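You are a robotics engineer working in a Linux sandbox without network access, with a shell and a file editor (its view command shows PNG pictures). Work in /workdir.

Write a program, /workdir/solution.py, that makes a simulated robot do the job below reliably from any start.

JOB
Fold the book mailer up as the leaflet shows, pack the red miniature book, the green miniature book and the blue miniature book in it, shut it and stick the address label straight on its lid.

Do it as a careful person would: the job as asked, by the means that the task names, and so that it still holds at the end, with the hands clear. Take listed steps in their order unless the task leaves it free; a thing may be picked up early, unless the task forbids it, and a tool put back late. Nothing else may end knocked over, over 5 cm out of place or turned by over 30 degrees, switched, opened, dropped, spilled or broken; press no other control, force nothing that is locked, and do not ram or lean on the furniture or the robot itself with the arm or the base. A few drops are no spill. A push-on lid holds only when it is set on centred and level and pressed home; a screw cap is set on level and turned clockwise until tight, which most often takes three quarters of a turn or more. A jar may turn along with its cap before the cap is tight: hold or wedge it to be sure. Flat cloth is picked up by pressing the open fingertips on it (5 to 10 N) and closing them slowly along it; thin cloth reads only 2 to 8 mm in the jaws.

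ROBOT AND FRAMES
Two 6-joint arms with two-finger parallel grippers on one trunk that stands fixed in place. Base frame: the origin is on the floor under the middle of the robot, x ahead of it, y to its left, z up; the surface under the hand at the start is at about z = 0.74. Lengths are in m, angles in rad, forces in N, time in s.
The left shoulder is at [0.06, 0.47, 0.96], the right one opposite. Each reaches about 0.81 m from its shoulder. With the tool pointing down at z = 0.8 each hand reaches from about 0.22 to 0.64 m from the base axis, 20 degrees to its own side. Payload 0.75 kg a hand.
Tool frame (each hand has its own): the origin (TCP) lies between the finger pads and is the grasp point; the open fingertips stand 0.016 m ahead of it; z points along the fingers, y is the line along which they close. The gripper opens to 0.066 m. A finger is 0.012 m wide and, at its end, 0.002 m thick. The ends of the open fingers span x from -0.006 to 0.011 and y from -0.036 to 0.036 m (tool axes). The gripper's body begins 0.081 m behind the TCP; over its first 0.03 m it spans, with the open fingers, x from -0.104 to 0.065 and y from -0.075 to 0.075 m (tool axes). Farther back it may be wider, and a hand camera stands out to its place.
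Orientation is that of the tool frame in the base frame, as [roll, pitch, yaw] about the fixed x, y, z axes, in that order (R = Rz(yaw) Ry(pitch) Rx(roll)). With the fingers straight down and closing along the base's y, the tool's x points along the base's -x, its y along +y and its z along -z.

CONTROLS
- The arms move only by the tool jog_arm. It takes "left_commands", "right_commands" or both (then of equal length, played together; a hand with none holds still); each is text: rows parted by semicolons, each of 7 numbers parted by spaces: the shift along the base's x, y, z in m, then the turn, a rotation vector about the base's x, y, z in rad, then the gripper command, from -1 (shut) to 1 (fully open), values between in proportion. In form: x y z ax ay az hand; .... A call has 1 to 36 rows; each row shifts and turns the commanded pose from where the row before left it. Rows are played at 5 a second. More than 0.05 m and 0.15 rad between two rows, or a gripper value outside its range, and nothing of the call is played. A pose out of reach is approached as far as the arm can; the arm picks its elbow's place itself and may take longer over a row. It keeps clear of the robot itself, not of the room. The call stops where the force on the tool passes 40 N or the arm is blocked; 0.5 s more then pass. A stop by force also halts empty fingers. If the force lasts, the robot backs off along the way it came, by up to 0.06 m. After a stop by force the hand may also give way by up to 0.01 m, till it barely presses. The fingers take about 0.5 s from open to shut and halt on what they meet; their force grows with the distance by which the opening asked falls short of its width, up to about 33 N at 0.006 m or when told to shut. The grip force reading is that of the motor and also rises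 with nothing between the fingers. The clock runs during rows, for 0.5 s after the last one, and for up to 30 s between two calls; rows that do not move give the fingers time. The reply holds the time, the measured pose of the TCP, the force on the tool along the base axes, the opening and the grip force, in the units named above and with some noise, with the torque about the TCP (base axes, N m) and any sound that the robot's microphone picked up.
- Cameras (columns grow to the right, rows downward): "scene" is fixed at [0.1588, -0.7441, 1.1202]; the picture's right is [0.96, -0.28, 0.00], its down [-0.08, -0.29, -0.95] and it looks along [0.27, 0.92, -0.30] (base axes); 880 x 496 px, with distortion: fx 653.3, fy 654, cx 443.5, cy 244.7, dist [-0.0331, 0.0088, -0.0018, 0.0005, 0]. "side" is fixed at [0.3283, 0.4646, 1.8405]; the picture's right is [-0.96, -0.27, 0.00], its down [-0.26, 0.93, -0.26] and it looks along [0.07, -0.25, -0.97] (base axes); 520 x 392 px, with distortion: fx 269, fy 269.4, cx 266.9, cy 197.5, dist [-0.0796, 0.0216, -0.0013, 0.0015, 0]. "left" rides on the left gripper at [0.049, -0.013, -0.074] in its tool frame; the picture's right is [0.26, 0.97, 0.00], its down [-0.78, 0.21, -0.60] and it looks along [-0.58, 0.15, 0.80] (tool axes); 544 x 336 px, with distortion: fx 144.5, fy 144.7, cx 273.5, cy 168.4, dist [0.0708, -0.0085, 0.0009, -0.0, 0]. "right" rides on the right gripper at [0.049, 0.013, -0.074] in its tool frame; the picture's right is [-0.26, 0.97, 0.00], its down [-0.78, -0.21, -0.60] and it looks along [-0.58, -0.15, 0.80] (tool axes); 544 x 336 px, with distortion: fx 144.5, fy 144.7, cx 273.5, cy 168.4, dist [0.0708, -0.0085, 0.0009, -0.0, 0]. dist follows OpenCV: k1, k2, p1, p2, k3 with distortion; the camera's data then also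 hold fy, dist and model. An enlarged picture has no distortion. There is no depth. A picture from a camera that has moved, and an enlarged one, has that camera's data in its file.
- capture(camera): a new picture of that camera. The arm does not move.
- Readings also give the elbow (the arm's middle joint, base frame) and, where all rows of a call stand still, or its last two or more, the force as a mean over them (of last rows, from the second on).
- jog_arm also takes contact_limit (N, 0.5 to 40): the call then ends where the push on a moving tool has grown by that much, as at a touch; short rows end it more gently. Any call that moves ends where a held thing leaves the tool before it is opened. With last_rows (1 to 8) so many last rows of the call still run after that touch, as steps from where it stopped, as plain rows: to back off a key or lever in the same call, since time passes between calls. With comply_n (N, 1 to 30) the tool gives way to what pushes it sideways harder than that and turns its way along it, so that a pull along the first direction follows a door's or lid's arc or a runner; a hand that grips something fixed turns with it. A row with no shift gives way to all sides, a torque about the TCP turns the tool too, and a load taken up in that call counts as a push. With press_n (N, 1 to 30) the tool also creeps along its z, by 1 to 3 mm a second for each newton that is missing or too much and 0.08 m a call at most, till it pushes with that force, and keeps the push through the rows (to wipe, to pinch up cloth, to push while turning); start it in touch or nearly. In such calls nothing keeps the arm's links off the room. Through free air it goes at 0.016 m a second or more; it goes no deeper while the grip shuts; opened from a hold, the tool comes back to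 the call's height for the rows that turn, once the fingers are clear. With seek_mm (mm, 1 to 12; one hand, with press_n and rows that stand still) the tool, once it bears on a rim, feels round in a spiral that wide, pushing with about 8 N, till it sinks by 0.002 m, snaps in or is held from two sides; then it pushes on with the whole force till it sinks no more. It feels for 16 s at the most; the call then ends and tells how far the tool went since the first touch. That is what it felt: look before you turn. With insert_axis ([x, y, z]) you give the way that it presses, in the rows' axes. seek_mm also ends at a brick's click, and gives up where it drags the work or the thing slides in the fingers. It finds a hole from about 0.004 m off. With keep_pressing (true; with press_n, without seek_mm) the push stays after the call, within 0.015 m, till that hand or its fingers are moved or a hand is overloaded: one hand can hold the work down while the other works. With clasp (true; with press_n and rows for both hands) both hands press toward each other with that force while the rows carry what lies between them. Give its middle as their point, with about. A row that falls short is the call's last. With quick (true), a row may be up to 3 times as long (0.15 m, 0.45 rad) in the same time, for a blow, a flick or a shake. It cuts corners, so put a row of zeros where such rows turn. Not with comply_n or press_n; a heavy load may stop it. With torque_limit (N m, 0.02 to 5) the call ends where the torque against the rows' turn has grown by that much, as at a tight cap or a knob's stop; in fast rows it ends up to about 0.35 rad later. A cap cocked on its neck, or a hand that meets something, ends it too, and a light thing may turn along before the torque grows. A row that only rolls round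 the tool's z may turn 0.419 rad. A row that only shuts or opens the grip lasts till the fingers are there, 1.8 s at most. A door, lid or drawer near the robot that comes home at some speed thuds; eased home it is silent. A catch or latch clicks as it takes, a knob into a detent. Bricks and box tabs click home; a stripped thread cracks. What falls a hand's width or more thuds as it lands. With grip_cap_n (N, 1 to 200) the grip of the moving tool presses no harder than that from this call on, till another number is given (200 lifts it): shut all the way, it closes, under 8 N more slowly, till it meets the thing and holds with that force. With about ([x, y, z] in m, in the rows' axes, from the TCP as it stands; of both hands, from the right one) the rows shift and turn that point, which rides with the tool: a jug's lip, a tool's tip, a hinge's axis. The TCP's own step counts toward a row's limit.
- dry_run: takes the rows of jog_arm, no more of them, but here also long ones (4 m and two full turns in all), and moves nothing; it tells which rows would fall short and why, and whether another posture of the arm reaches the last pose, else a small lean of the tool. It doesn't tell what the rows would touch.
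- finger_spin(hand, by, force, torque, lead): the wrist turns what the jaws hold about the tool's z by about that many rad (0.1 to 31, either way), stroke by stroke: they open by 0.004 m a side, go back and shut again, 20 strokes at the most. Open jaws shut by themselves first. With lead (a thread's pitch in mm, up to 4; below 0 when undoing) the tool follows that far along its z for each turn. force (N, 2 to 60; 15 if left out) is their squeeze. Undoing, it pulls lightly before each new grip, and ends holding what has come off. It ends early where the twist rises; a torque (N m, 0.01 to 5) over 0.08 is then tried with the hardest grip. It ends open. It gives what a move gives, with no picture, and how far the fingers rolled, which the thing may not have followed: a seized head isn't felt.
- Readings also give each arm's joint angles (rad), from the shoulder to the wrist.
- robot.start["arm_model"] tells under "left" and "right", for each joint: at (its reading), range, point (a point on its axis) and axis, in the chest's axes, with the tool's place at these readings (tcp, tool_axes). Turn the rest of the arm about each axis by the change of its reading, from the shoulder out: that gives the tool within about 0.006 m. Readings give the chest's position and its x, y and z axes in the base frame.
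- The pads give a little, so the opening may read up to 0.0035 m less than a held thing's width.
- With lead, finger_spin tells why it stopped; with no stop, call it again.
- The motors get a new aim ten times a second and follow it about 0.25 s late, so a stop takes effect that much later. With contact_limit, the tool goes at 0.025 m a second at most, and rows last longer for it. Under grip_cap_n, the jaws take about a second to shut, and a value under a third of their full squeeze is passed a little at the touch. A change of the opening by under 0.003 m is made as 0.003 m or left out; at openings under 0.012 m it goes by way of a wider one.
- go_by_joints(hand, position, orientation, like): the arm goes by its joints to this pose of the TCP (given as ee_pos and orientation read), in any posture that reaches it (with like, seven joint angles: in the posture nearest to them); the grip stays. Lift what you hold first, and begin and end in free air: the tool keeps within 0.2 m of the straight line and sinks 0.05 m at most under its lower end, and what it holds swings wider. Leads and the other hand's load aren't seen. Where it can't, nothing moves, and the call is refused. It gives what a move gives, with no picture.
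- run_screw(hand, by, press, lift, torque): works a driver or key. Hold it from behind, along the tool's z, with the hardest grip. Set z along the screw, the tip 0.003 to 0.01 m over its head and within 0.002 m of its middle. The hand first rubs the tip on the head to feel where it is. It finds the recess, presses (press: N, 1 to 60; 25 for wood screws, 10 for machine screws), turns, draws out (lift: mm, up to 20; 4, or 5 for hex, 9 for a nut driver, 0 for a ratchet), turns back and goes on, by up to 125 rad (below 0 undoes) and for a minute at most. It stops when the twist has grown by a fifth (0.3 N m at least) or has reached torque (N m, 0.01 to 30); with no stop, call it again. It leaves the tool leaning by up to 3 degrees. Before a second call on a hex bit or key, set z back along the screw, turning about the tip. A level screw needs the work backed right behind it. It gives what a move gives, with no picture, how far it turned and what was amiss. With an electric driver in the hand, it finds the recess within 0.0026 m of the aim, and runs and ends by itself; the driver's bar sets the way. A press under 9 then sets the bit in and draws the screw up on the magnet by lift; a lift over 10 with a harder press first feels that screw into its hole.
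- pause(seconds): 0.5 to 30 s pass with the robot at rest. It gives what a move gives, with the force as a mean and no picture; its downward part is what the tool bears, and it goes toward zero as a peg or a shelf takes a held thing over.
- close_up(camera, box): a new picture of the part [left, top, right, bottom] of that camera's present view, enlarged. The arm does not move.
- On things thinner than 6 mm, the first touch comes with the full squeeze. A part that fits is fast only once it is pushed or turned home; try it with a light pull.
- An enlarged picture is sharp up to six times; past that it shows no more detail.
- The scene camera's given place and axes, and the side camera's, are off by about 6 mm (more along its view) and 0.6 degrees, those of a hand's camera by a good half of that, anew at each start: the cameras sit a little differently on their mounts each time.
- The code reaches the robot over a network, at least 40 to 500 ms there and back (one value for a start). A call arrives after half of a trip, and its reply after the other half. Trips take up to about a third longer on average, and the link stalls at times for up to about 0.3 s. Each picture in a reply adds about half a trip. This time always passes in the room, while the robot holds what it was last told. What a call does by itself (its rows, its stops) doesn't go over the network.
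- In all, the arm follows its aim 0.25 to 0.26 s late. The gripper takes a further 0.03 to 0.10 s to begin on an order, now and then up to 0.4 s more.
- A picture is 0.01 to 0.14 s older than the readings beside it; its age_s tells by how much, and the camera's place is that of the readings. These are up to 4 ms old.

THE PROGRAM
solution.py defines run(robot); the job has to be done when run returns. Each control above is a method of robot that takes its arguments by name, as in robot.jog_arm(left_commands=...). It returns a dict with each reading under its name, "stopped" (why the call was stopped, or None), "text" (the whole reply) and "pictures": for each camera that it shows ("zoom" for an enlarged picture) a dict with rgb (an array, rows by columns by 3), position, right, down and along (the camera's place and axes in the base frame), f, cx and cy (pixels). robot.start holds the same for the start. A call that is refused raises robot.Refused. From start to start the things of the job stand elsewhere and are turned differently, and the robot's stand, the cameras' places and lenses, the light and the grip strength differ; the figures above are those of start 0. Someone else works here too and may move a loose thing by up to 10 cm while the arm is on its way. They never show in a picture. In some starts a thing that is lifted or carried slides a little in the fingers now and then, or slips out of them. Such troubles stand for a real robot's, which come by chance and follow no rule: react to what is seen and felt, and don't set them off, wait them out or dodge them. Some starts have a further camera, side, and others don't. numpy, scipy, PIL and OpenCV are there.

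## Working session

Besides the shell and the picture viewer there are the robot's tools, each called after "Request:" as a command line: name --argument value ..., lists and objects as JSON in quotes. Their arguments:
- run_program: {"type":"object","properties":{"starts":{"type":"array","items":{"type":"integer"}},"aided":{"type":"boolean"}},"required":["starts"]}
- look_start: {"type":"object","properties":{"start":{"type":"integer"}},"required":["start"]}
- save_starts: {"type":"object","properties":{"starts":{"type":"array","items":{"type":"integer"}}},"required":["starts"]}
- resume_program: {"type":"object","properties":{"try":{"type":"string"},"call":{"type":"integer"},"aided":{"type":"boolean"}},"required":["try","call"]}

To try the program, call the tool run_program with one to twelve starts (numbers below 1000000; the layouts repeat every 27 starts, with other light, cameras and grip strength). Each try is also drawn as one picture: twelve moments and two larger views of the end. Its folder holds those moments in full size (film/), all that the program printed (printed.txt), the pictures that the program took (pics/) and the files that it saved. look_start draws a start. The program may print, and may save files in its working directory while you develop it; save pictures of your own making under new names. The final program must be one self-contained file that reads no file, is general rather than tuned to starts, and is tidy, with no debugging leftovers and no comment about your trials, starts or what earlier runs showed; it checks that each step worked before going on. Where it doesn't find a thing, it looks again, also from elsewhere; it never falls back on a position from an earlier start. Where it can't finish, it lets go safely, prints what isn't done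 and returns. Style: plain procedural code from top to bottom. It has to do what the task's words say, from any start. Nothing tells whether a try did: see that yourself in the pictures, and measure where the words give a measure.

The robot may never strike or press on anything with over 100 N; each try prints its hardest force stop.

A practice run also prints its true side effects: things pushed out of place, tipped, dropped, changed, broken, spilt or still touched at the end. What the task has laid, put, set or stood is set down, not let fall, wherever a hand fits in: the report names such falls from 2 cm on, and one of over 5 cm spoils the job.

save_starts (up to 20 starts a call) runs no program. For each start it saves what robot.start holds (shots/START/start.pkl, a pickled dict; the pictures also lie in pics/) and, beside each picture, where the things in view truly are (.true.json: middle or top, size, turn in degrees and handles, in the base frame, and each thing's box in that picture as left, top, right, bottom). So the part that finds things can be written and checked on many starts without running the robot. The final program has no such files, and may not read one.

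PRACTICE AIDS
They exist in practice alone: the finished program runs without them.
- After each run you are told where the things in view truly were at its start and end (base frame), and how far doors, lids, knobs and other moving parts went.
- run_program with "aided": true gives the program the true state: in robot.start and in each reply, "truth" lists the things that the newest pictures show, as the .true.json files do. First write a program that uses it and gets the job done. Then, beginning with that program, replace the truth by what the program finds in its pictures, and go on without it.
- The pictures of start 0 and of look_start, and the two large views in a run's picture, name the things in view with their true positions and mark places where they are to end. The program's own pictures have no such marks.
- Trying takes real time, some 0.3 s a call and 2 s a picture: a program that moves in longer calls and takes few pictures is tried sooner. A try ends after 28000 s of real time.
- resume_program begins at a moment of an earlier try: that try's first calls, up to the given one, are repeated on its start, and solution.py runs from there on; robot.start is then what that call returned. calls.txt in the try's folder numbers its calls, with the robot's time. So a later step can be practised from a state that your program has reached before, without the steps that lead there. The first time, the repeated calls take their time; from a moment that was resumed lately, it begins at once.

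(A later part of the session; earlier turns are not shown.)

```bash
cd /workdir && cat dev/k_side.py dev/y_run.py dev/z_dev.py exp/full.py
```

```text
# ---------------------------------------------------------------- the ears and the side walls

OUTER = lower_finger(pointing(180, 30, 90))
INNER = -lower_finger(pointing(180, 10, -90))


def round_flap(hand, way, crease, height, u, out, gap):
    """The pose with one fingertip so far along from a flap's crease and so far out from the mailer's middle."""
    lean = np.interp(u, [-10, 38], [58 + 2 * way, 48])
    return pose(hand, (crease + u, way * out, height), facing(pointing(180, lean)[:, 2], (0, -1, 0)), gap, way)


def flap_path(hand, way, wall, crease, height, length, angle):
    """Poses that come up to an upright flap, sweep it round its crease, pinch it flat on its wall, and let go."""
    def at(u, out, gap, above=0):
        return round_flap(hand, way, crease, height + above, u, out, gap)

    radius, bent = length - 13, np.radians(min(angle, 0))
    outside = wall + 27 - 0.75 * length * np.sin(bent)
    sweep = [at(4 + radius * np.cos(a), wall - radius * np.sin(a), np.interp(a, [0, 1.4], [12, 66]))
             for a in np.linspace(bent, 2.1, 10)]
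    pinch = [at(-14, 25, 36)] + [at(-14, min(49.5, 54 - gap), gap) for gap in (20, 10, 0, 0, 0)]
    release = [at(-12, 52.5 - gap, gap) for gap in (20, 40, length + 9, length + 9)]
    return at(length + 21, outside + 2, 12, 35), [at(length * np.cos(bent) - 9, outside, 12)] + sweep, pinch, release + [drawn_back(release[-1], 85)]


def pinch_flap(hand, path):
    go({hand: path()[0]}, True)
    confirm()
    start, sweep, pinch, release = path()
    move(hand, start, *sweep, speed=0.08)
    move(hand, *pinch, speed=0.06)
    move(hand, *release, speed=0.08)


def path_stances(hand, path):
    start, sweep, pinch, release = path
    return [(hand, target) for target in (start, *sweep[::3], pinch[-1], release[-1])]


def ear_path(hand, wall):
    return flap_path(hand, 1 if wall == 'back' else -1, swung('back', fold(wall), (0, 86, 0))[0][1], 100, 35, 47,
                     fold('%s %s ear' % (hand, wall)))


def on_inner(raised, bend, d):
    """Place (u, height) on the outside of the inner wall, d mm from its crease."""
    R, t = panel_frames({'right outer': raised, 'right top': min(bend, 90), 'right inner': max(0, bend - 90)})['right inner']
    return (R @ [173.1 + d, 0, -2] + t / MM + 1.5 * UP)[[0, 2]]


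def under_flap(hand, u, height, lean=30):
    return pose(hand, (u, -28, height), pointing(180, lean, 90), 66, OUTER)


def raise_stances(hand):
    return pinch_stances(OTHER[hand], 52) + [(hand, under_flap(hand, *x)) for x in [
        (248, 90), (248, 5), (216, 5), on_inner(50, 0, 36), (*on_inner(90, 75, 36), 45), (175, 125)]]


def ear_stances(hand):
    return raise_stances(hand) + path_stances(hand, ear_path(hand, 'back')) + path_stances(hand, ear_path(hand, 'front'))


def fold_ear(hand, wall):
    """Fold an ear of the front or back wall in."""
    ear = '%s %s ear' % (hand, wall)
    bring(ear_stances, [hand])
    steady_front(OTHER[hand], 52)
    pinch_flap(hand, lambda: ear_path(hand, wall))
    expect({ear: 100, wall: max(fold(wall), 84)})
    park(hand)
    locate(ear, 'back')


def raise_flap(hand):
    """Lift the mailer to get a finger under a side flap, stand that up and break its upper crease."""
    holder = OTHER[hand]
    bring(raise_stances, [hand])
    steady_front(holder, 52)
    go({hand: under_flap(hand, 248, 90)})
    confirm()
    move(holder, on_front(holder, 52), on_front(holder, 52, 60, v=-48.5), speed=0.06)
    move(hand, *[under_flap(hand, *x) for x in [(248, 10), (240, 5), (216, 5)]], speed=0.08)
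    move(holder, on_front(holder, 52), on_front(holder, 52, force=10), speed=0.06)
    move(hand, *[under_flap(hand, *on_inner(a, 0, np.interp(a, [10, 40], [42, 36]))) for a in range(10, 91, 10)],
         *[under_flap(hand, *on_inner(90, bend, 36), 30 + bend / 5) for bend in (20, 40, 58)], speed=0.08)
    move(hand, *[under_flap(hand, *x) for x in [(*on_inner(90, 40, 40), 33), (140, 112), (175, 125)]], speed=0.1)
    expect({hand + ' outer': 50, hand + ' top': 26})
    park(hand)
    locate(hand + ' outer')


def astride(hand, height, gap, force=0, u=100, lean=0.5):
    """The pose that takes a side wall between the fingers."""
    return pose(hand, (u, -22, height), pointing(180, lean, -90), gap, push=(0, 0, -force))


def behind_flap(hand, u, height, lean, gap):
    return pose(hand, (u, -22, height), pointing(180, lean, -90 + np.interp(u, [70, 190], [0, 15]) * (height > 70)), gap, INNER)


def rolling(hand, bend, d):
    """The pose with one finger on the inner wall as it is rolled down, and the other backing the outer wall."""
    lean = np.interp(bend, [60, 110, 145], [20, 16, -3])
    u, height = on_inner(90, bend, d)
    return behind_flap(hand, u, height, lean, max(13, (np.interp(bend, [80, 120], [116, 105]) - u) / np.cos(np.radians(lean))))


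def round_back(hand, u, v, height, lean, gap, force=0):
    return pose(hand, (u, v, height), facing(pointing(180, lean)[:, 2], (0, -1, 0)), gap, push=(0, 0, -force))


def way_to_back(hand):
    v = swung('back', fold('back'), (0, 100, 0))[0][1]
    return [round_back(hand, *x, 56) for x in [(154, v + 5, 76, 38), (112, v + 3, 62, 47), (86, v, 40, 58)]]


def wall_closed(hand):
    return fold(hand + ' outer') > 80 and fold(hand + ' top') + fold(hand + ' inner') > 160


def way_to_roll(hand):
    """Poses that stand the side flap up and begin to roll it; one that is rolled already is taken by its outer wall."""
    if fold(hand + ' inner') > 35:
        return [pose(hand, (u, -22, height), pointing(180, lean, -90), 66, -INNER) for u, height, lean in [
            (185, 100, 30), (172, 42, 36), (135, 44, 34), (108, 48, 28)]] + [rolling(hand, 108, 36)]
    return [behind_flap(hand, *x) for x in [(185, 140, 8, 10), (185, 88, 8, 10), (140, 88, 10, 20)]] + [
        rolling(hand, *x) for x in [(35, 20), (60, 20), (85, 26), (108, 36)]]


def roll_stances(hand):
    holder = OTHER[hand]
    holding = pinch_stances(holder, 52) if wall_closed(holder) else [(holder, target) for target in way_to_back(holder)]
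    return holding + [(hand, target) for target in (
        *way_to_roll(hand), rolling(hand, 158, 46), astride(hand, 6, 0), astride(hand, 17, 0, lean=-3), astride(hand, 118, 26))]


def steady_back(hand):
    """Pinch the back wall upright, reaching in over its ear, and press the mailer onto the table with it."""
    park(*HANDS)
    go({hand: way_to_back(hand)[0]}, True)
    confirm('back', 'front')
    v = swung('back', fold('back'), (0, 100, 0))[0][1]
    move(hand, *way_to_back(hand), speed=0.08)
    move(hand, *[round_back(hand, 86, np.interp(gap, [20, 50], [50, v]), 40, 58, gap) for gap in (35, 20, 8, 0, 0, 0)],
         round_back(hand, 86, 50, 40, 58, 0, 8))
    if jaws(hand) < 1.2:
        raise Trouble('the back wall is not between the fingers')
    S['pinch'][hand] = 'back'
    expect({'back': 90})


def squeeze_wall(hand):
    """Squeeze the side wall shut low down; rolling the hand meanwhile lifts the tab along the floor to its slot."""
    for _ in range(4):
        middle = 104.5 - jaws(hand) / 2
        limit_grip(hand, 8)
        move(hand, *[astride(hand, 17, 0, 6, middle, -3)] * 3, astride(hand, 17, 0, 0, middle, -3))
        middle = 104.5 - jaws(hand) / 2
        limit_grip(hand, FULL_GRIP)
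        move(hand, *[astride(hand, 17 + 2 * f, 0, 0, middle + f * (100 - middle), -3 + 10 * f) for f in (0.2, 0.4, 0.6, 0.8, 1, 1, 1)])
        print('   squeezed %.1f' % jaws(hand))  # DEV
        if jaws(hand) < 11:
            break
    move(hand, *[astride(hand, 19, 0)] * 3)


def roll_flap(hand):
    """Roll the inner wall down over the ears, stroke its tab into the slot and press the wall home from above."""
    holder = OTHER[hand]
    bring(roll_stances, [hand])
    steady_front(holder, 52) if wall_closed(holder) else steady_back(holder)
    go({hand: way_to_roll(hand)[0]})
    confirm()
    move(hand, *way_to_roll(hand)[:4], speed=0.08)
    move(hand, *way_to_roll(hand)[4:], *[rolling(hand, *x) for x in [(125, 44), (140, 48), (150, 48), (158, 46)]], speed=0.04)
    expect({hand + ' ' + name: 90 for name in ('outer', 'top', 'inner', 'back ear', 'front ear')})
    squeeze_wall(hand)
    limit_grip(hand, 8)
    press(hand, astride(hand, 19, 0, 6), astride(hand, 6, 0, 10), speed=0.02)
    limit_grip(hand, FULL_GRIP)
    move(hand, *[astride(hand, 12, 26)] * 3, astride(hand, 78, 26), speed=0.1)
    move(hand, *[astride(hand, 78, 1, u=98.5)] * 2, astride(hand, 68, 1, u=98.5), speed=0.06)
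    press(hand, astride(hand, 65, 1, 17, 98.5), speed=0.06)
    unload(hand, rise=40)
    expect({'back': 90, 'lid': 0})
    park(*HANDS)
    locate(hand + ' outer', 'back', 'front')


# ---------------------------------------------------------------- the job


def next_step():
    """What is to be done next, by how the mailer was last seen: a name, a function and its arguments."""
    if not any(fold(hand + part) > 25 for hand in HANDS for part in (' back ear', ' front ear', ' outer')):
        if fold('back') < 22:
            return 'raise the back wall', raise_back
        if fold('front') < 60:
            return 'raise the front wall', raise_front
        if fold('back') < 58:
            return 'crease the back wall', crease_back
    for hand in HANDS:
        if wall_closed(hand):
            continue
        if fold(hand + ' outer') > 25:
            return 'roll the %s wall in' % hand, roll_flap, hand
        for wall in ('back', 'front'):
            if fold('%s %s ear' % (hand, wall)) < 78:
                return 'fold the %s %s ear in' % (hand, wall), fold_ear, hand, wall
        return 'raise the %s wall' % hand, raise_flap, hand
    for colour in COLOURS:
        if colour not in S['packed']:
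            return 'pack the %s book' % colour, pack_book, colour
    for hand in HANDS:
        if fold(hand + ' wing') < 70:
            return 'fold the %s wing in' % hand, fold_wing, hand
    if fold('lid') < 84:
        return 'shut the lid', close_lid
    if not S['labelled']:
        return 'stick the label on', stick_label
    return None


def back_off(hand):
    """From wherever a hand is: open it a little if it pinches, draw it back, and wait beside the mailer."""
    S['pinch'].pop(hand, None)
    S['load'][hand] = NO_LOAD
    pinching = jaws(hand) > 1.2 and S['grip'][hand] < (jaws(hand) + 2) * MM
    gap = min(jaws(hand) + 22, OPEN / MM) if pinching else S['grip'][hand] / MM
    for action in (lambda: limit_grip(hand, FULL_GRIP), lambda: let_go(hand, gap, 0), lambda: withdraw(hand, 60), lambda: park(hand)):
        try:
            action()
        except (Trouble, S['robot'].Refused) as trouble:
            print('the %s hand, backing off: %s' % (hand, trouble))


def stand_back():
    """Take both hands off the work and look at it afresh."""
    for hand in sorted(HANDS, key=lambda hand: hand in S['pinch']):
        if np.linalg.norm(parked(hand)[0] - aimed(hand)[0]) > 25 * MM:
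            back_off(hand)


def start_job(robot):
    start_arms(robot)
    start_cameras(robot.start)
    S.update(things={}, folds={}, packed=[], labelled=False)
    survey()
    S['nearest'] = S['box'][0] - 0.05
    find_label()
    find_books(COLOURS)
    note_board()


def work():
    """Do step after step, each a few times if need be, till the job is done."""
    tries = {}
    while next_step():
        name, step, *arguments = next_step()
        tries[name] = tries.get(name, 0) + 1
        if tries[name] > TRIES:
            raise Trouble('could not ' + name)
        announce(name, tries[name])  # DEV
        try:
            step(*arguments)
        except (Trouble, S['robot'].Refused) as trouble:
            print('trying to %s: %s' % (name, trouble))
            stand_back()
            locate('base', 'back', 'front')


TRIES = 3

import pickle, base64, time, zlib
np.set_printoptions(precision=1, suppress=True, linewidth=200)
NCALL = [0]; MOCK = False; CHEAT = True; STOP = None; LOG = []; CLICKS = []
_print = print
def print(*a, **k):
    if MOCK: return _print(*a, **k)
    with open('out.txt', 'a') as f: _print(*a, file=f, **k)
TRACE = []
_play = play
def play(tracks, **options):
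    import traceback
    why = _play(tracks, **options)
    f = [x for x in traceback.extract_stack() if 'solution' in x.filename and x.name not in ('go', 'move', 'press', 'settle', 'follow', 'play', '<lambda>', 'unload', 'let_go', 'withdraw', 'limit_grip')][-1]
    if why: print('   STOP', NCALL[0], '%s:%d' % (f.name, f.lineno), why[:32], {h: len(r) for h, r in tracks.items()}, *[(h[0], tip(h).round().astype(int).tolist(), S['reply'][h + '_wrist_force'], np.degrees(S['q'][h]).round().astype(int).tolist()) for h in HANDS if h + ' hand' in why])
    if TRACE:
        S['truth'] = []; n = NCALL[0]
        for c in TRACE: look(c)
        box, folds = true_state(); o, B = box_frame(); d = B.T @ (box_frame(box)[0] - o) * 1000
        print('  %d %s:%d' % (n, f.name, f.lineno), 'box %.0f,%.0f,%.0f' % (d[0], d[1], np.degrees(box[2] - S['box'][2])), short({k: v for k, v in folds.items() if not ONLY or k in ONLY or k.split()[0] in ONLY and 'wing' not in k}),
              *['| %s %s g%.1f F%s' % (h[0], tip(h).round().astype(int).tolist(), jaws(h), (own_side(h)[1].T @ S['reply'][h + '_wrist_force']).round().astype(int).tolist()) for h in tracks])
    return why
ONLY = []
class Counted:
    def __init__(self, robot): self.r = robot; self.start = robot.start; self.Refused = robot.Refused
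    def __getattr__(self, name):
        f = getattr(self.r, name)
        def call(**kw):
            NCALL[0] += 1
            out = f(**kw)
            if out.get('truth') is not None and name in ('capture', 'close_up'): S['truth'] = S.get('truth', []) + out['truth']
            t = [l[:120] for l in out['text'].split('\n') if l and not re.match(r'(clock|left_|right_|chest|stops so far|stopped|\w+ joints allow)', l)]
            if t and name not in ('capture', 'close_up'): print('   TEXT', NCALL[0], t)
            return out
        return call
def slim(S): return {k: ({n: {a: (b if a != 'rgb' else np.broadcast_to(np.uint8(0), b.shape).shape) for a, b in l.items() if a not in ('card', 'redness', 'light')} for n, l in v.items()} if k == 'lens' else v)
                     for k, v in S.items() if k not in ('robot', 'sights', 'reply', 'truth')}
def unslim():
    for l in S['lens'].values(): l['rgb'] = np.zeros(l['rgb'], 'u1')
def checkpoint(name):
    d = slim(S); d['ncall'] = NCALL[0]
    pickle.dump(d, open('ck_%s.pkl' % name, 'wb'))
def begin(robot):
    robot = Counted(robot)
    if STATE:
        S.update(pickle.loads(zlib.decompress(base64.b64decode(STATE)))); S['robot'] = robot; NCALL[0] = S['ncall']; unslim()
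        S['reply'] = robot.start
        if 'left_finger_gap' not in robot.start: S['reply'] = {h + '_finger_gap': S['grip'][h] for h in HANDS}; S['reply']['clock'] = 0
    return robot
def announce(name, n):
    print('>> %s%s [%d, %ds]' % (name, '' if n == 1 else ' #%d' % n, NCALL[0], S['reply'].get('clock', 0)), where())
    if not MOCK: checkpoint('%03d' % NCALL[0])
    if STOP and STOP(name, n): raise SystemExit
def where(): return '%d,%d,%d %s' % (*(S['box'] * [1000, 1000, 57.296]).round(), short({k: v for k, v in S['folds'].items() if not (k.split()[0] in HANDS and wall_closed(k.split()[0]) and 'wing' not in k)}))
def short(f): return ' '.join('%s=%.0f' % ('tilt' if k == 'base' else ''.join(w[0] for w in k.split()).upper(), v) for k, v in sorted(f.items()) if abs(v) > 2.5)
LOCAL = {'front': (0, -82.9), 'back': (0, 83.1), 'lid': (0, 164.5), 'base': (0, 0), 'tuck': (0, 242)}
for _n, _s in SIDE.items(): LOCAL.update({_n + ' outer': (135 * _s, 0), _n + ' top': (169.8 * _s, 0), _n + ' inner': (203.9 * _s, 0), _n + ' wing': (115.4 * _s, 164.3), _n + ' front ear': (122.5 * _s, -81.6), _n + ' back ear': (122.5 * _s, 81.6)})
def pname(t): return t['name'][12:].replace(' wall top', ' top').replace(' wall', '').replace('lid wing', 'wing').replace(' flap', '') or 'base'
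def mapped(c):
    a, b = S['gauge']; return box_frame(a)[0] + about_z(a[2] - b[2]) @ (np.array(c) - box_frame(b)[0])
def true_state():
    T = list({t['name']: t for t in S.get('truth', []) if t['name'].startswith('book mailer') and 'centre' in t and pname(t) in LOCAL}.values())
    f = dict(S['folds']); f.update({pname(t): t['now'] for t in T if 'now' in t})
    if len(T) < 3: print('   (no truth)'); return S['box'], f
    seen = [pname(t) for t in T]
    free = ['base'] + [k for k in PANELS if k != 'base' and (abs(f.get(k, 0) - 93) < 0.05 or k not in seen and any(PANELS[n]['parent'] == k for n in seen))]
    def res(x):
        F = panel_frames({**f, **dict(zip(free, x[3:]))}); o, B = box_frame(x[:3])
        return np.r_[np.concatenate([o + B @ (F[pname(t)][0] @ np.r_[LOCAL[pname(t)], 0] * MM + F[pname(t)][1]) - mapped(t['centre']) for t in T]), [(a - f.get(k, 0)) * 1e-5 for k, a in zip(free, x[3:])]]
    r = least_squares(res, np.r_[S['box'], [f.get(k, 0) for k in free]]); f.update(zip(free, r.x[3:]))
    if abs(f['base']) < 1: f['base'] = 0
    if np.abs(r.fun).max() > .004: print('   misfit %.0f' % (np.abs(r.fun).max() * 1000))
    return r.x[:3], f
def set_gauge():
    S['gauge'] = (S['box'], S['box']); S['truth'] = []; look('side'); S['gauge'] = (S['box'].copy(), true_state()[0])
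def packed_pic(pic): return {k: (cv2.imencode('.png', v)[1] if k == 'rgb' else v) for k, v in pic.items() if k not in ('card', 'redness', 'light')}
def log(kind, pics, **more):
    import traceback
    with open('log.pkl', 'ab') as f:
        pickle.dump(dict(kind=kind, call=NCALL[0], pics=[packed_pic(p) for p in pics], box=S['box'], folds=dict(S['folds']), load=dict(S['load']), things=dict(S['things']),
                         caller='/'.join(x.name for x in traceback.extract_stack() if x.name not in ('log', 'estimate', 'locate', 'run', 'work', '<module>', 'snap') and 'solution' in x.filename),
                         others=[t for t in S.get('truth', []) if 'mailer' not in t['name']], **more), f)
def snap(*cams):
    if MOCK: return
    S['truth'] = []; pics = [look(c) for c in cams]; log('snap', pics)
    for t in {t['name']: t for t in S['truth'] if t['name'] == 'address label'}.values():
        o, B = own_side('right'); print('    label', B.T @ (mapped(t['centre']) - o) * 1000, round(t['yaw'] - np.degrees(S['gauge'][1][2] - S['gauge'][0][2] + S['box'][2]), 1), t['tilt'])
_look = look; _locate = locate; _find_rectangle = find_rectangle
def locate(*loose):
    if MOCK: return 0
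    S['truth'] = []
    return _locate(*loose)
def find_rectangle(pics, colour, size, z, middle, reach):
    place = _find_rectangle(pics, colour, size, z, middle, reach)
    if np.max(reach) > 0.03: log('find', pics, colour=colour, z=z, middle=middle, reach=reach, result=place)
    return place
def estimate(pics, loose):
    if len({t['name'] for t in S['truth'] if t['name'].startswith('book mailer') and 'centre' in t}) < 9 or len(loose) > 1: look('side')
    true = true_state(); log('locate', pics, loose=loose, true=true)
    return true
def run(robot):
    robot = begin(robot)
    try:
        if not STATE:
            start_job(robot); set_gauge(); checkpoint('cal')
        work()
        print('DONE', where()); _print('DONE')
    except Trouble as trouble:
        print('not done:', trouble, where()); _print('not done:', trouble)
    except SystemExit: pass
    print('cpu %.0f' % time.process_time())
```

```bash
cd /workdir && for s in 15 0 1 3 5; do echo "== $s"; cut -c1-230 runs/083_start$s/out.txt | grep -v TEXT | head -40; done
```

```text
== 15
[287, 221, 238, 234, 237, 226, 166, 159, 215, 199, 192, 191, 225, 251] [0.1 1.1 0.6 0.3 1.  1.1 1.  1.3 1.1 1.1 0.7 0.8 1.  1.1]
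>> raise the back wall [33, 55s] 337,37,-90 
   plan back_stances right 17 [350.  50. -90.]
   plan back_stances right 11 None
>> raise the front wall [83, 141s] 351,44,-88 B=34 RW=9
   plan front_stances right 17 [440.  60. -85.]
   plan front_stances right 15 None
>> fold the left back ear in [151, 269s] 434,55,-77 B=73 F=77 LBE=-7 LFE=-10 LW=-14 RBE=-13 RFE=-10 RW=9
   plan ear_stances left 19 None
>> fold the left front ear in [171, 306s] 426,62,-73 B=81 F=90 LBE=100 LFE=-10 LW=-19 RBE=-7 RFE=-10 RW=6
   plan ear_stances left 22 [430.  60. -90.]
   plan ear_stances left 24 None
>> raise the left wall [189, 342s] 433,63,-91 B=78 F=89 LBE=100 LFE=100 LW=-19 RBE=-7 RFE=-10 RW=6
   plan raise_stances left 34 None
>> roll the left wall in [200, 367s] 439,65,-91 B=73 F=89 LBE=100 LFE=101 LO=50 LT=26 LW=-19 RBE=-7 RFE=-10 RW=6
   plan roll_stances left 17 None
   misfit 21
   misfit 21
   squeezed 3.0
>> fold the left back ear in #2 [236, 435s] 439,66,-92 B=81 F=77 LBE=6 LFE=82 LT=26 LW=-19 RBE=-7 RFE=-10 RW=8
   plan ear_stances left 22 [430.  70. -90.]
   plan ear_stances left 18 None
>> raise the left wall #2 [261, 486s] 430,67,-89 B=82 F=90 LBE=100 LFE=82 LT=26 LW=-14 RBE=-7 RFE=-10 RW=8
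   plan raise_stances left 36 None
>> roll the left wall in #2 [272, 511s] 431,65,-89 B=77 F=89 LBE=100 LFE=82 LO=34 LT=34 LW=-14 RBE=-7 RFE=-10 RW=8
   plan roll_stances left 23 None
   STOP 289 roll_flap:1648 stopped in row 9 (left hand): th {'left': 12} ('l', [80, -12, 68], [6.2, -4.8, 5.2], [39, 28, 99, 15, 42, -142])
trying to roll the left wall in: stopped in row 9 (left hand): the force on the tool passed its limit at 40 N (the readings are from after the stop); the commanded pose is now the measured one
>> roll the left wall in #3 [302, 564s] 427,63,-88 B=90 F=77 LBE=100 LFE=101 LO=34 LT=56 LW=-14 L=-17 RBE=-6 RFE=-10 RW=8
   plan roll_stances left 25 None
   STOP 316 roll_flap:1648 stopped in row 9 (left hand): th {'left': 12} ('l', [82, -12, 70], [5.2, -5.1, 4.9], [39, 27, 100, 16, 41, -144])
trying to roll the left wall in: stopped in row 9 (left hand): the force on the tool passed its limit at 40 N (the readings are from after the stop); the commanded pose is now the measured one
not done: could not roll the left wall in 426,62,-89 B=90 F=77 LBE=100 LFE=101 LO=38 LT=58 LW=-14 L=-18 RBE=-6 RFE=-10 RW=7
cpu 33
== 0
[262, 225, 213, 242, 235, 226, 206, 202, 217, 151, 198, 210, 223, 202] [0.2 1.3 0.6 0.3 0.3 0.7 0.6 0.5 0.8 1.2 0.5 0.6 0.6 0.8]
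>> raise the back wall [33, 48s] 332,39,-117 
   plan back_stances left 24 [330.  40. -90.]
   plan back_stances left 31 None
>> raise the front wall [83, 127s] 334,48,-93 B=34 LW=8
   plan front_stances right 13 [400.  50. -90.]
   plan front_stances right 12 None
   STOP 120 raise_front:1436 stopped in row 5 (right hand): t {'right': 5} ('r', [21, 9, 47], [-1.6, -0.3, 4.1], [66, 51, 68, -47, 51, -4])
>> fold the left back ear in [152, 238s] 415,43,-73 B=78 F=76 LBE=-10 LFE=-7 LW=-15 RBE=-13 RFE=-7
   plan ear_stances left 19 [410.  50. -90.]
   plan ear_stances left 17 None
>> fold the left front ear in [178, 280s] 395,59,-82 B=78 F=88 LBE=100 LFE=-7 LW=-16 RBE=-10 RFE=-7
   plan ear_stances left 13 None
>> fold the left front ear in #2 [191, 300s] 421,38,-98 B=73 F=92 LBE=100 LFE=27 LW=-16 RBE=-10 RFE=-7
   plan ear_stances left 19 [410.  50. -90.]
   plan ear_stances left 16 None
>> raise the left wall [206, 328s] 411,47,-90 B=72 F=90 LBE=100 LFE=101 LW=-16 RBE=-10 RFE=-7
   plan raise_stances left 16 None
>> roll the left wall in [217, 350s] 414,44,-91 B=56 F=90 LBE=100 LFE=101 LO=40 LT=15 LW=-16 RBE=-6 RFE=-7
   plan roll_stances left 13 None
   misfit 11
trying to roll the left wall in: the mailer has been moved
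>> fold the left back ear in #2 [243, 390s] 419,82,-98 B=78 F=76 LBE=47 LFE=101 LO=17 LT=14 LW=-16 RBE=-8 RFE=-7
   plan ear_stances left 23 [410.  70. -90.]
   plan ear_stances left 23 None
>> raise the left wall #2 [269, 431s] 403,75,-86 B=76 F=89 LBE=100 LFE=101 LO=18 LT=35 LW=-14 RBE=-8 RFE=-7
   plan raise_stances left 38 None
>> roll the left wall in #2 [280, 454s] 404,73,-86 B=74 F=90 LBE=100 LFE=101 LO=44 LT=18 LW=-14 RBE=-8 RFE=-7
   plan roll_stances left 29 None
   STOP 296 roll_flap:1648 stopped in row 8 (left hand): th {'left': 12} ('l', [85, -13, 68], [6.3, -4.0, 4.3], [38, 23, 109, 23, 38, -152])
trying to roll the left wall in: stopped in row 8 (left hand): the force on the tool passed its limit at 40 N (the readings are from after the stop); the commanded pose is now the measured one
>> roll the left wall in #3 [309, 500s] 400,71,-86 B=79 F=76 LBE=100 LFE=101 LO=44 LT=56 LW=-14 RBE=-6 RFE=-7
   plan roll_stances left 29 None
   STOP 323 roll_flap:1648 stopped in row 8 (left hand): th {'left': 12} ('l', [73, -21, 73], [5.0, -3.8, 4.8], [40, 22, 109, 24, 38, -151])
trying to roll the left wall in: stopped in row 8 (left hand): the force on the tool passed its limit at 40 N (the readings are from after the stop); the commanded pose is now the measured one
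not done: could not roll the left wall in 395,68,-89 B=79 F=76 LBE=100 LFE=91 LO=47 LT=56 LW=-14 RBE=-6 RFE=-7
cpu 37
== 1
[298, 222, 243, 291, 217, 242, 168, 184, 227, 192, 153, 184, 215, 231] [0.1 0.7 0.8 0.2 0.8 1.  0.8 0.7 0.9 0.7 0.6 0.9 0.8 0.9]
>> raise the back wall [33, 56s] 299,62,-113 
   plan back_stances left 19 [320.  50. -90.]
   plan back_stances left 14 None
>> raise the front wall [82, 143s] 317,57,-94 B=34 LW=7
   plan front_stances right 19 [420.  60. -90.]
   plan front_stances right 14 None
>> fold the left back ear in [144, 265s] 410,56,-84 B=76 F=76 LBE=-6 LFE=-10 LW=-14 RBE=-13 RFE=-10
   plan ear_stances left 22 None
>> fold the left front ear in [166, 305s] 403,65,-79 B=78 F=88 LBE=100 LFE=-10 LW=-14 RBE=-6 RFE=-10
   plan ear_stances left 18 [390.  60. -90.]
   plan ear_stances left 17 None
>> raise the left wall [184, 341s] 394,58,-91 B=76 F=90 LBE=100 LFE=101 LW=-14 RBE=-6 RFE=-10
   plan raise_stances left 12 None
   misfit 23
>> roll the left wall in [195, 367s] 399,59,-91 B=57 F=89 LBE=100 LFE=101 LO=50 LT=-80 LW=-14 L=-3 RBE=-6 RFE=-10
   plan roll_stances left 21 None
   misfit 23
   squeezed 3.6
>> fold the left back ear in #2 [230, 432s] 400,72,-94 B=79 F=76 LBE=10 LFE=82 LT=23 LW=-14 RBE=-4 RFE=-10
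   plan ear_stances left 18 [390.  60. -90.]
   plan ear_stances left 20 None
>> raise the left wall #2 [254, 482s] 387,61,-88 B=78 F=90 LBE=100 LFE=82 LT=23 LW=-12 RBE=-4 RFE=-10
   plan raise_stances left 25 None
>> roll the left wall in #2 [265, 507s] 388,61,-88 B=73 F=90 LBE=100 LFE=82 LO=37 LT=29 LW=-12 RBE=-4 RFE=-10
   plan roll_stances left 30 None
   STOP 282 roll_flap:1648 stopped in row 8 (left hand): th {'left': 12} ('l', [73, -19, 76], [3.5, -3.5, 5.4], [42, 22, 108, 20, 38, -150])
trying to roll the left wall in: stopped in row 8 (left hand): the force on the tool passed its limit at 40 N (the readings are from after the stop); the commanded pose is now the measured one
>> roll the left wall in #3 [295, 562s] 384,62,-89 B=78 F=77 LBE=100 LFE=96 LI=-5 LO=43 LT=32 LW=-12 RBE=-4 RFE=-10
   plan roll_stances left 28 None
   squeezed 9.1
not done: could not roll the left wall in 378,62,-88 B=80 F=77 LBE=90 LFE=95 LI=72 LO=51 LT=35 LW=-12 RBE=-4 RFE=-10
cpu 33
== 3
[333, 275, 293, 323, 267, 273, 221, 205, 223, 234, 196, 169, 256, 252] [0.2 0.8 1.1 0.7 1.  0.9 1.1 1.  0.6 1.1 0.6 1.  0.5 0.5]
>> raise the back wall [33, 49s] 324,15,-103 
   plan back_stances left 19 None
>> raise the front wall [71, 112s] 325,16,-103 B=34 LW=9
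   plan front_stances left 23 [410.  10. -90.]
   plan front_stances left 15 None
   STOP 108 raise_front:1436 stopped in row 5 (right hand): t {'left': 5} ('r', [55, 33, 5], [2.0, 2.2, 0.5], [41, 48, 78, 35, 41, 9])
>> fold the left back ear in [137, 227s] 431,12,-105 B=79 F=75 LBE=-9 LFE=-6 LW=6 RBE=-9 RFE=-6 RW=-17
   plan ear_stances left 19 [380.  10. -90.]
   plan ear_stances left 17 None
>> fold the left front ear in [160, 266s] 363,19,-79 B=80 F=88 LBE=100 LFE=-6 LW=7 RBE=-9 RFE=-6 RW=-17
   plan ear_stances left 20 [380.  10. -90.]
   plan ear_stances left 22 None
>> raise the left wall [178, 299s] 380,5,-91 B=77 F=89 LBE=100 LFE=101 LW=7 RBE=-9 RFE=-6 RW=-17
   plan raise_stances left 18 None
>> roll the left wall in [189, 322s] 381,-1,-91 B=68 F=90 LBE=100 LFE=101 LO=50 LT=26 LW=7 RBE=-9 RFE=-6 RW=-17
   plan roll_stances left 32 None
   misfit 24
trying to roll the left wall in: the mailer has been moved
>> fold the left back ear in #2 [215, 363s] 386,25,-95 B=79 F=76 LBE=7 LFE=101 LT=20 LW=7 RBE=-6 RFE=-6 RW=-20
   plan ear_stances left 20 [380.  10. -90.]
   plan ear_stances left 21 None
>> raise the left wall #2 [241, 410s] 376,12,-88 B=80 F=90 LBE=100 LFE=101 LT=20 LW=10 RBE=-6 RFE=-6 RW=-20
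   plan raise_stances left 27 None
>> roll the left wall in #2 [252, 433s] 378,12,-88 B=75 F=90 LBE=100 LFE=101 LO=38 LT=30 LW=10 RBE=-6 RFE=-6 RW=-20
   plan roll_stances left 44 None
   STOP 269 roll_flap:1648 stopped in row 9 (left hand): th {'left': 12} ('l', [82, -16, 67], [3.6, -4.9, 5.1], [47, 29, 97, 13, 48, -140])
trying to roll the left wall in: stopped in row 9 (left hand): the force on the tool passed its limit at 40 N (the readings are from after the stop); the commanded pose is now the measured one
>> roll the left wall in #3 [282, 482s] 377,9,-90 B=80 F=76 LBE=100 LFE=101 LO=38 LT=57 LW=6 RBE=-6 RFE=-6 RW=-12
   plan roll_stances left 38 None
   STOP 296 roll_flap:1648 stopped in row 9 (left hand): th {'left': 12} ('l', [81, -15, 67], [4.2, -5.4, 3.5], [47, 31, 94, 11, 50, -140])
trying to roll the left wall in: stopped in row 9 (left hand): the force on the tool passed its limit at 40 N (the readings are from after the stop); the commanded pose is now the measured one
not done: could not roll the left wall in 376,6,-92 B=80 F=76 LBE=100 LFE=101 LO=38 LT=59 LW=6 RBE=-6 RFE=-6 RW=-9
cpu 34
== 5
[261, 222, 214, 261, 247, 229, 183, 192, 229, 177, 182, 172, 212, 196] [0.2 1.1 0.7 0.5 0.4 1.4 0.5 1.5 0.4 0.8 0.4 1.1 0.9 0.8]
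>> raise the back wall [35, 55s] 312,48,-121 
   plan back_stances left 19 [320.  50. -90.]
   plan back_stances left 27 None
>> raise the front wall [84, 138s] 331,53,-93 B=34 LW=9
   plan front_stances right 18 [410.  80. -90.]
   plan front_stances right 15 None
>> fold the left back ear in [147, 253s] 403,73,-85 B=75 F=76 LBE=-9 LFE=-10 LW=-14 RBE=-13 RFE=-10
   plan ear_stances left 19 [400.  50. -90.]
   plan ear_stances left 20 None
>> fold the left front ear in [169, 292s] 390,57,-85 B=79 F=88 LBE=100 LFE=-10 LW=-14 RBE=-9 RFE=-10
   plan ear_stances left 16 None
>> raise the left wall [182, 312s] 395,53,-88 B=76 F=90 LBE=100 LFE=92 LW=-14 RBE=-9 RFE=-10
   plan raise_stances left 18 None
>> roll the left wall in [193, 336s] 398,49,-89 B=58 F=90 LBE=100 LFE=92 LO=41 LT=16 LW=-14 RBE=-8 RFE=-10
   plan roll_stances left 27 None
trying to roll the left wall in: the mailer has been moved
>> fold the left back ear in #2 [217, 381s] 401,67,-93 B=80 F=76 LBE=48 LFE=92 LO=17 LT=15 LW=-14 RBE=-6 RFE=-10
   plan ear_stances left 12 None
>> raise the left wall #2 [236, 415s] 397,73,-89 B=76 F=90 LBE=100 LFE=92 LO=18 LT=36 LW=-5 RBE=-6 RFE=-10
   plan raise_stances left 19 [400.  50. -90.]
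   plan raise_stances left 19 None
>> roll the left wall in #2 [251, 444s] 400,51,-89 B=74 F=90 LBE=100 LFE=92 LO=44 LT=20 LW=-5 RBE=-6 RFE=-10
   plan roll_stances left 28 None
   squeezed 9.0
>> roll the left wall in #3 [286, 507s] 395,51,-89 B=79 F=77 LBE=90 LFE=92 LI=71 LO=52 LT=34 LW=-5 RBE=-6 RFE=-10
   plan roll_stances left 14 [320. 140. -90.]
   plan roll_stances left 13 None
trying to roll the left wall in: the left hand cannot reach [0.3 0.2 0.8]
the left hand, backing off: the left hand cannot reach [0.3 0.3 0.9]
not done: could not roll the left wall in 316,138,-91 B=80 F=76 LBE=90 LFE=92 LI=71 LO=52 LT=34 LW=-5 RBE=-6 RFE=-10
cpu 34
```

```bash
cd /workdir && cut -c1-200 runs/081_start15/out.txt | head -50; ls runs/081_start15 | head -20; grep -n "def raise_front" -A40 runs/081_start15/solution.py | sed -n 22,42p
```

```text
>> raise the front wall [83, 143s] 352,49,-90 B=32 RW=9
   plan front_stances right 17 [440.  60. -85.]
   plan front_stances right 15 None
  119 raise_front:1430 box -0,3,-1 B=29 F=128 | l [56, 32, 3] g0.0 F[1, -2, 12]
  122 raise_front:1430 box -0,4,-0 B=29 F=128 | r [23, 2, 52] g65.8 F[-17, 9, -2]
goal 140 5 [ 24.9 -23.7  31.9] [ 30.  -13.8  35.1]
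  125 raise_front:1430 box 0,4,-0 B=29 F=139 LFE=-8 RFE=-8 | r [24, 4, 46] g65.0 F[12, -11, 14]
goal 148 10 [ 26.1 -21.5  25.4] [30.  -9.5 29.5]
  128 raise_front:1430 box -0,5,-0 B=29 F=146 LFE=-25 RFE=-25 | r [23, 8, 43] g65.2 F[16, -16, 19]
goal 156 10 [ 25.6 -17.6  22.2] [30.  -6.  23.4]
  131 raise_front:1430 box -0,5,-0 B=29 F=152 LFE=-47 RFE=-47 | r [23, 10, 40] g65.0 F[16, -17, 24]
goal 164 10 [ 25.4 -15.8  19.8] [30.  -3.4 16.9]
  134 raise_front:1430 box -0,5,-0 B=29 F=160 LFE=-74 RFE=-74 | r [23, 13, 34] g64.1 F[0, -4, 20]
goal 164 16 [ 25.6 -13.   13.5] [30.  -3.4 16.9]
  137 raise_front:1430 box -0,5,-0 B=29 F=161 LFE=-77 RFE=-77 | r [23, 13, 33] g63.5 F[15, -13, 29]
goal 164 22 [ 25.7 -12.7  12.7] [30.  -3.4 16.9]
  140 raise_front:1430 box -0,5,0 B=29 F=94 LFE=-41 RFE=-41 | r [30, -53, 64] g66.0 F[-17, 8, -6]
cpu 5
calls.txt
ck_083.pkl
film
film.png
log.pkl
out.txt
pics
printed.txt
solution.py
1430-    follow(hand, lambda angle: under_front(hand, angle), 50, 148, 1, speed=0.06)
1431-    move(hand, *[under_front(hand, angle) for angle in (120, 100, 80, 60)], behind_front(hand, -115, 80), speed=0.1)
1432-    expect({'front': 83, 'left front ear': -12, 'right front ear': -12})
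1433-    go({hand: pose(hand, (150, -70, 110), pointing(140, 20, 0), 60)})
1434-    locate('front')
1435-    if fold('front') > 65:
1436-        crease_back(holder)
1437-    else:
1438-        unload(holder, rise=90)
1439-        park(*HANDS)
1440-
1441-
1442-def crease_back(hand=None):
1443-    """Take the lid between the fingers and fold the back wall well past upright; the hand, if named, now holds the base down."""
1444-    holding = hand is not None
1445-    if not holding:
1446-        hand = bring(crease_stances, HANDS)
1447-        park(*HANDS)
1448-    holder = OTHER[hand]
1449-    go({holder: pose(holder, (195, 0, 90), ON_FLAP, 60)})
```

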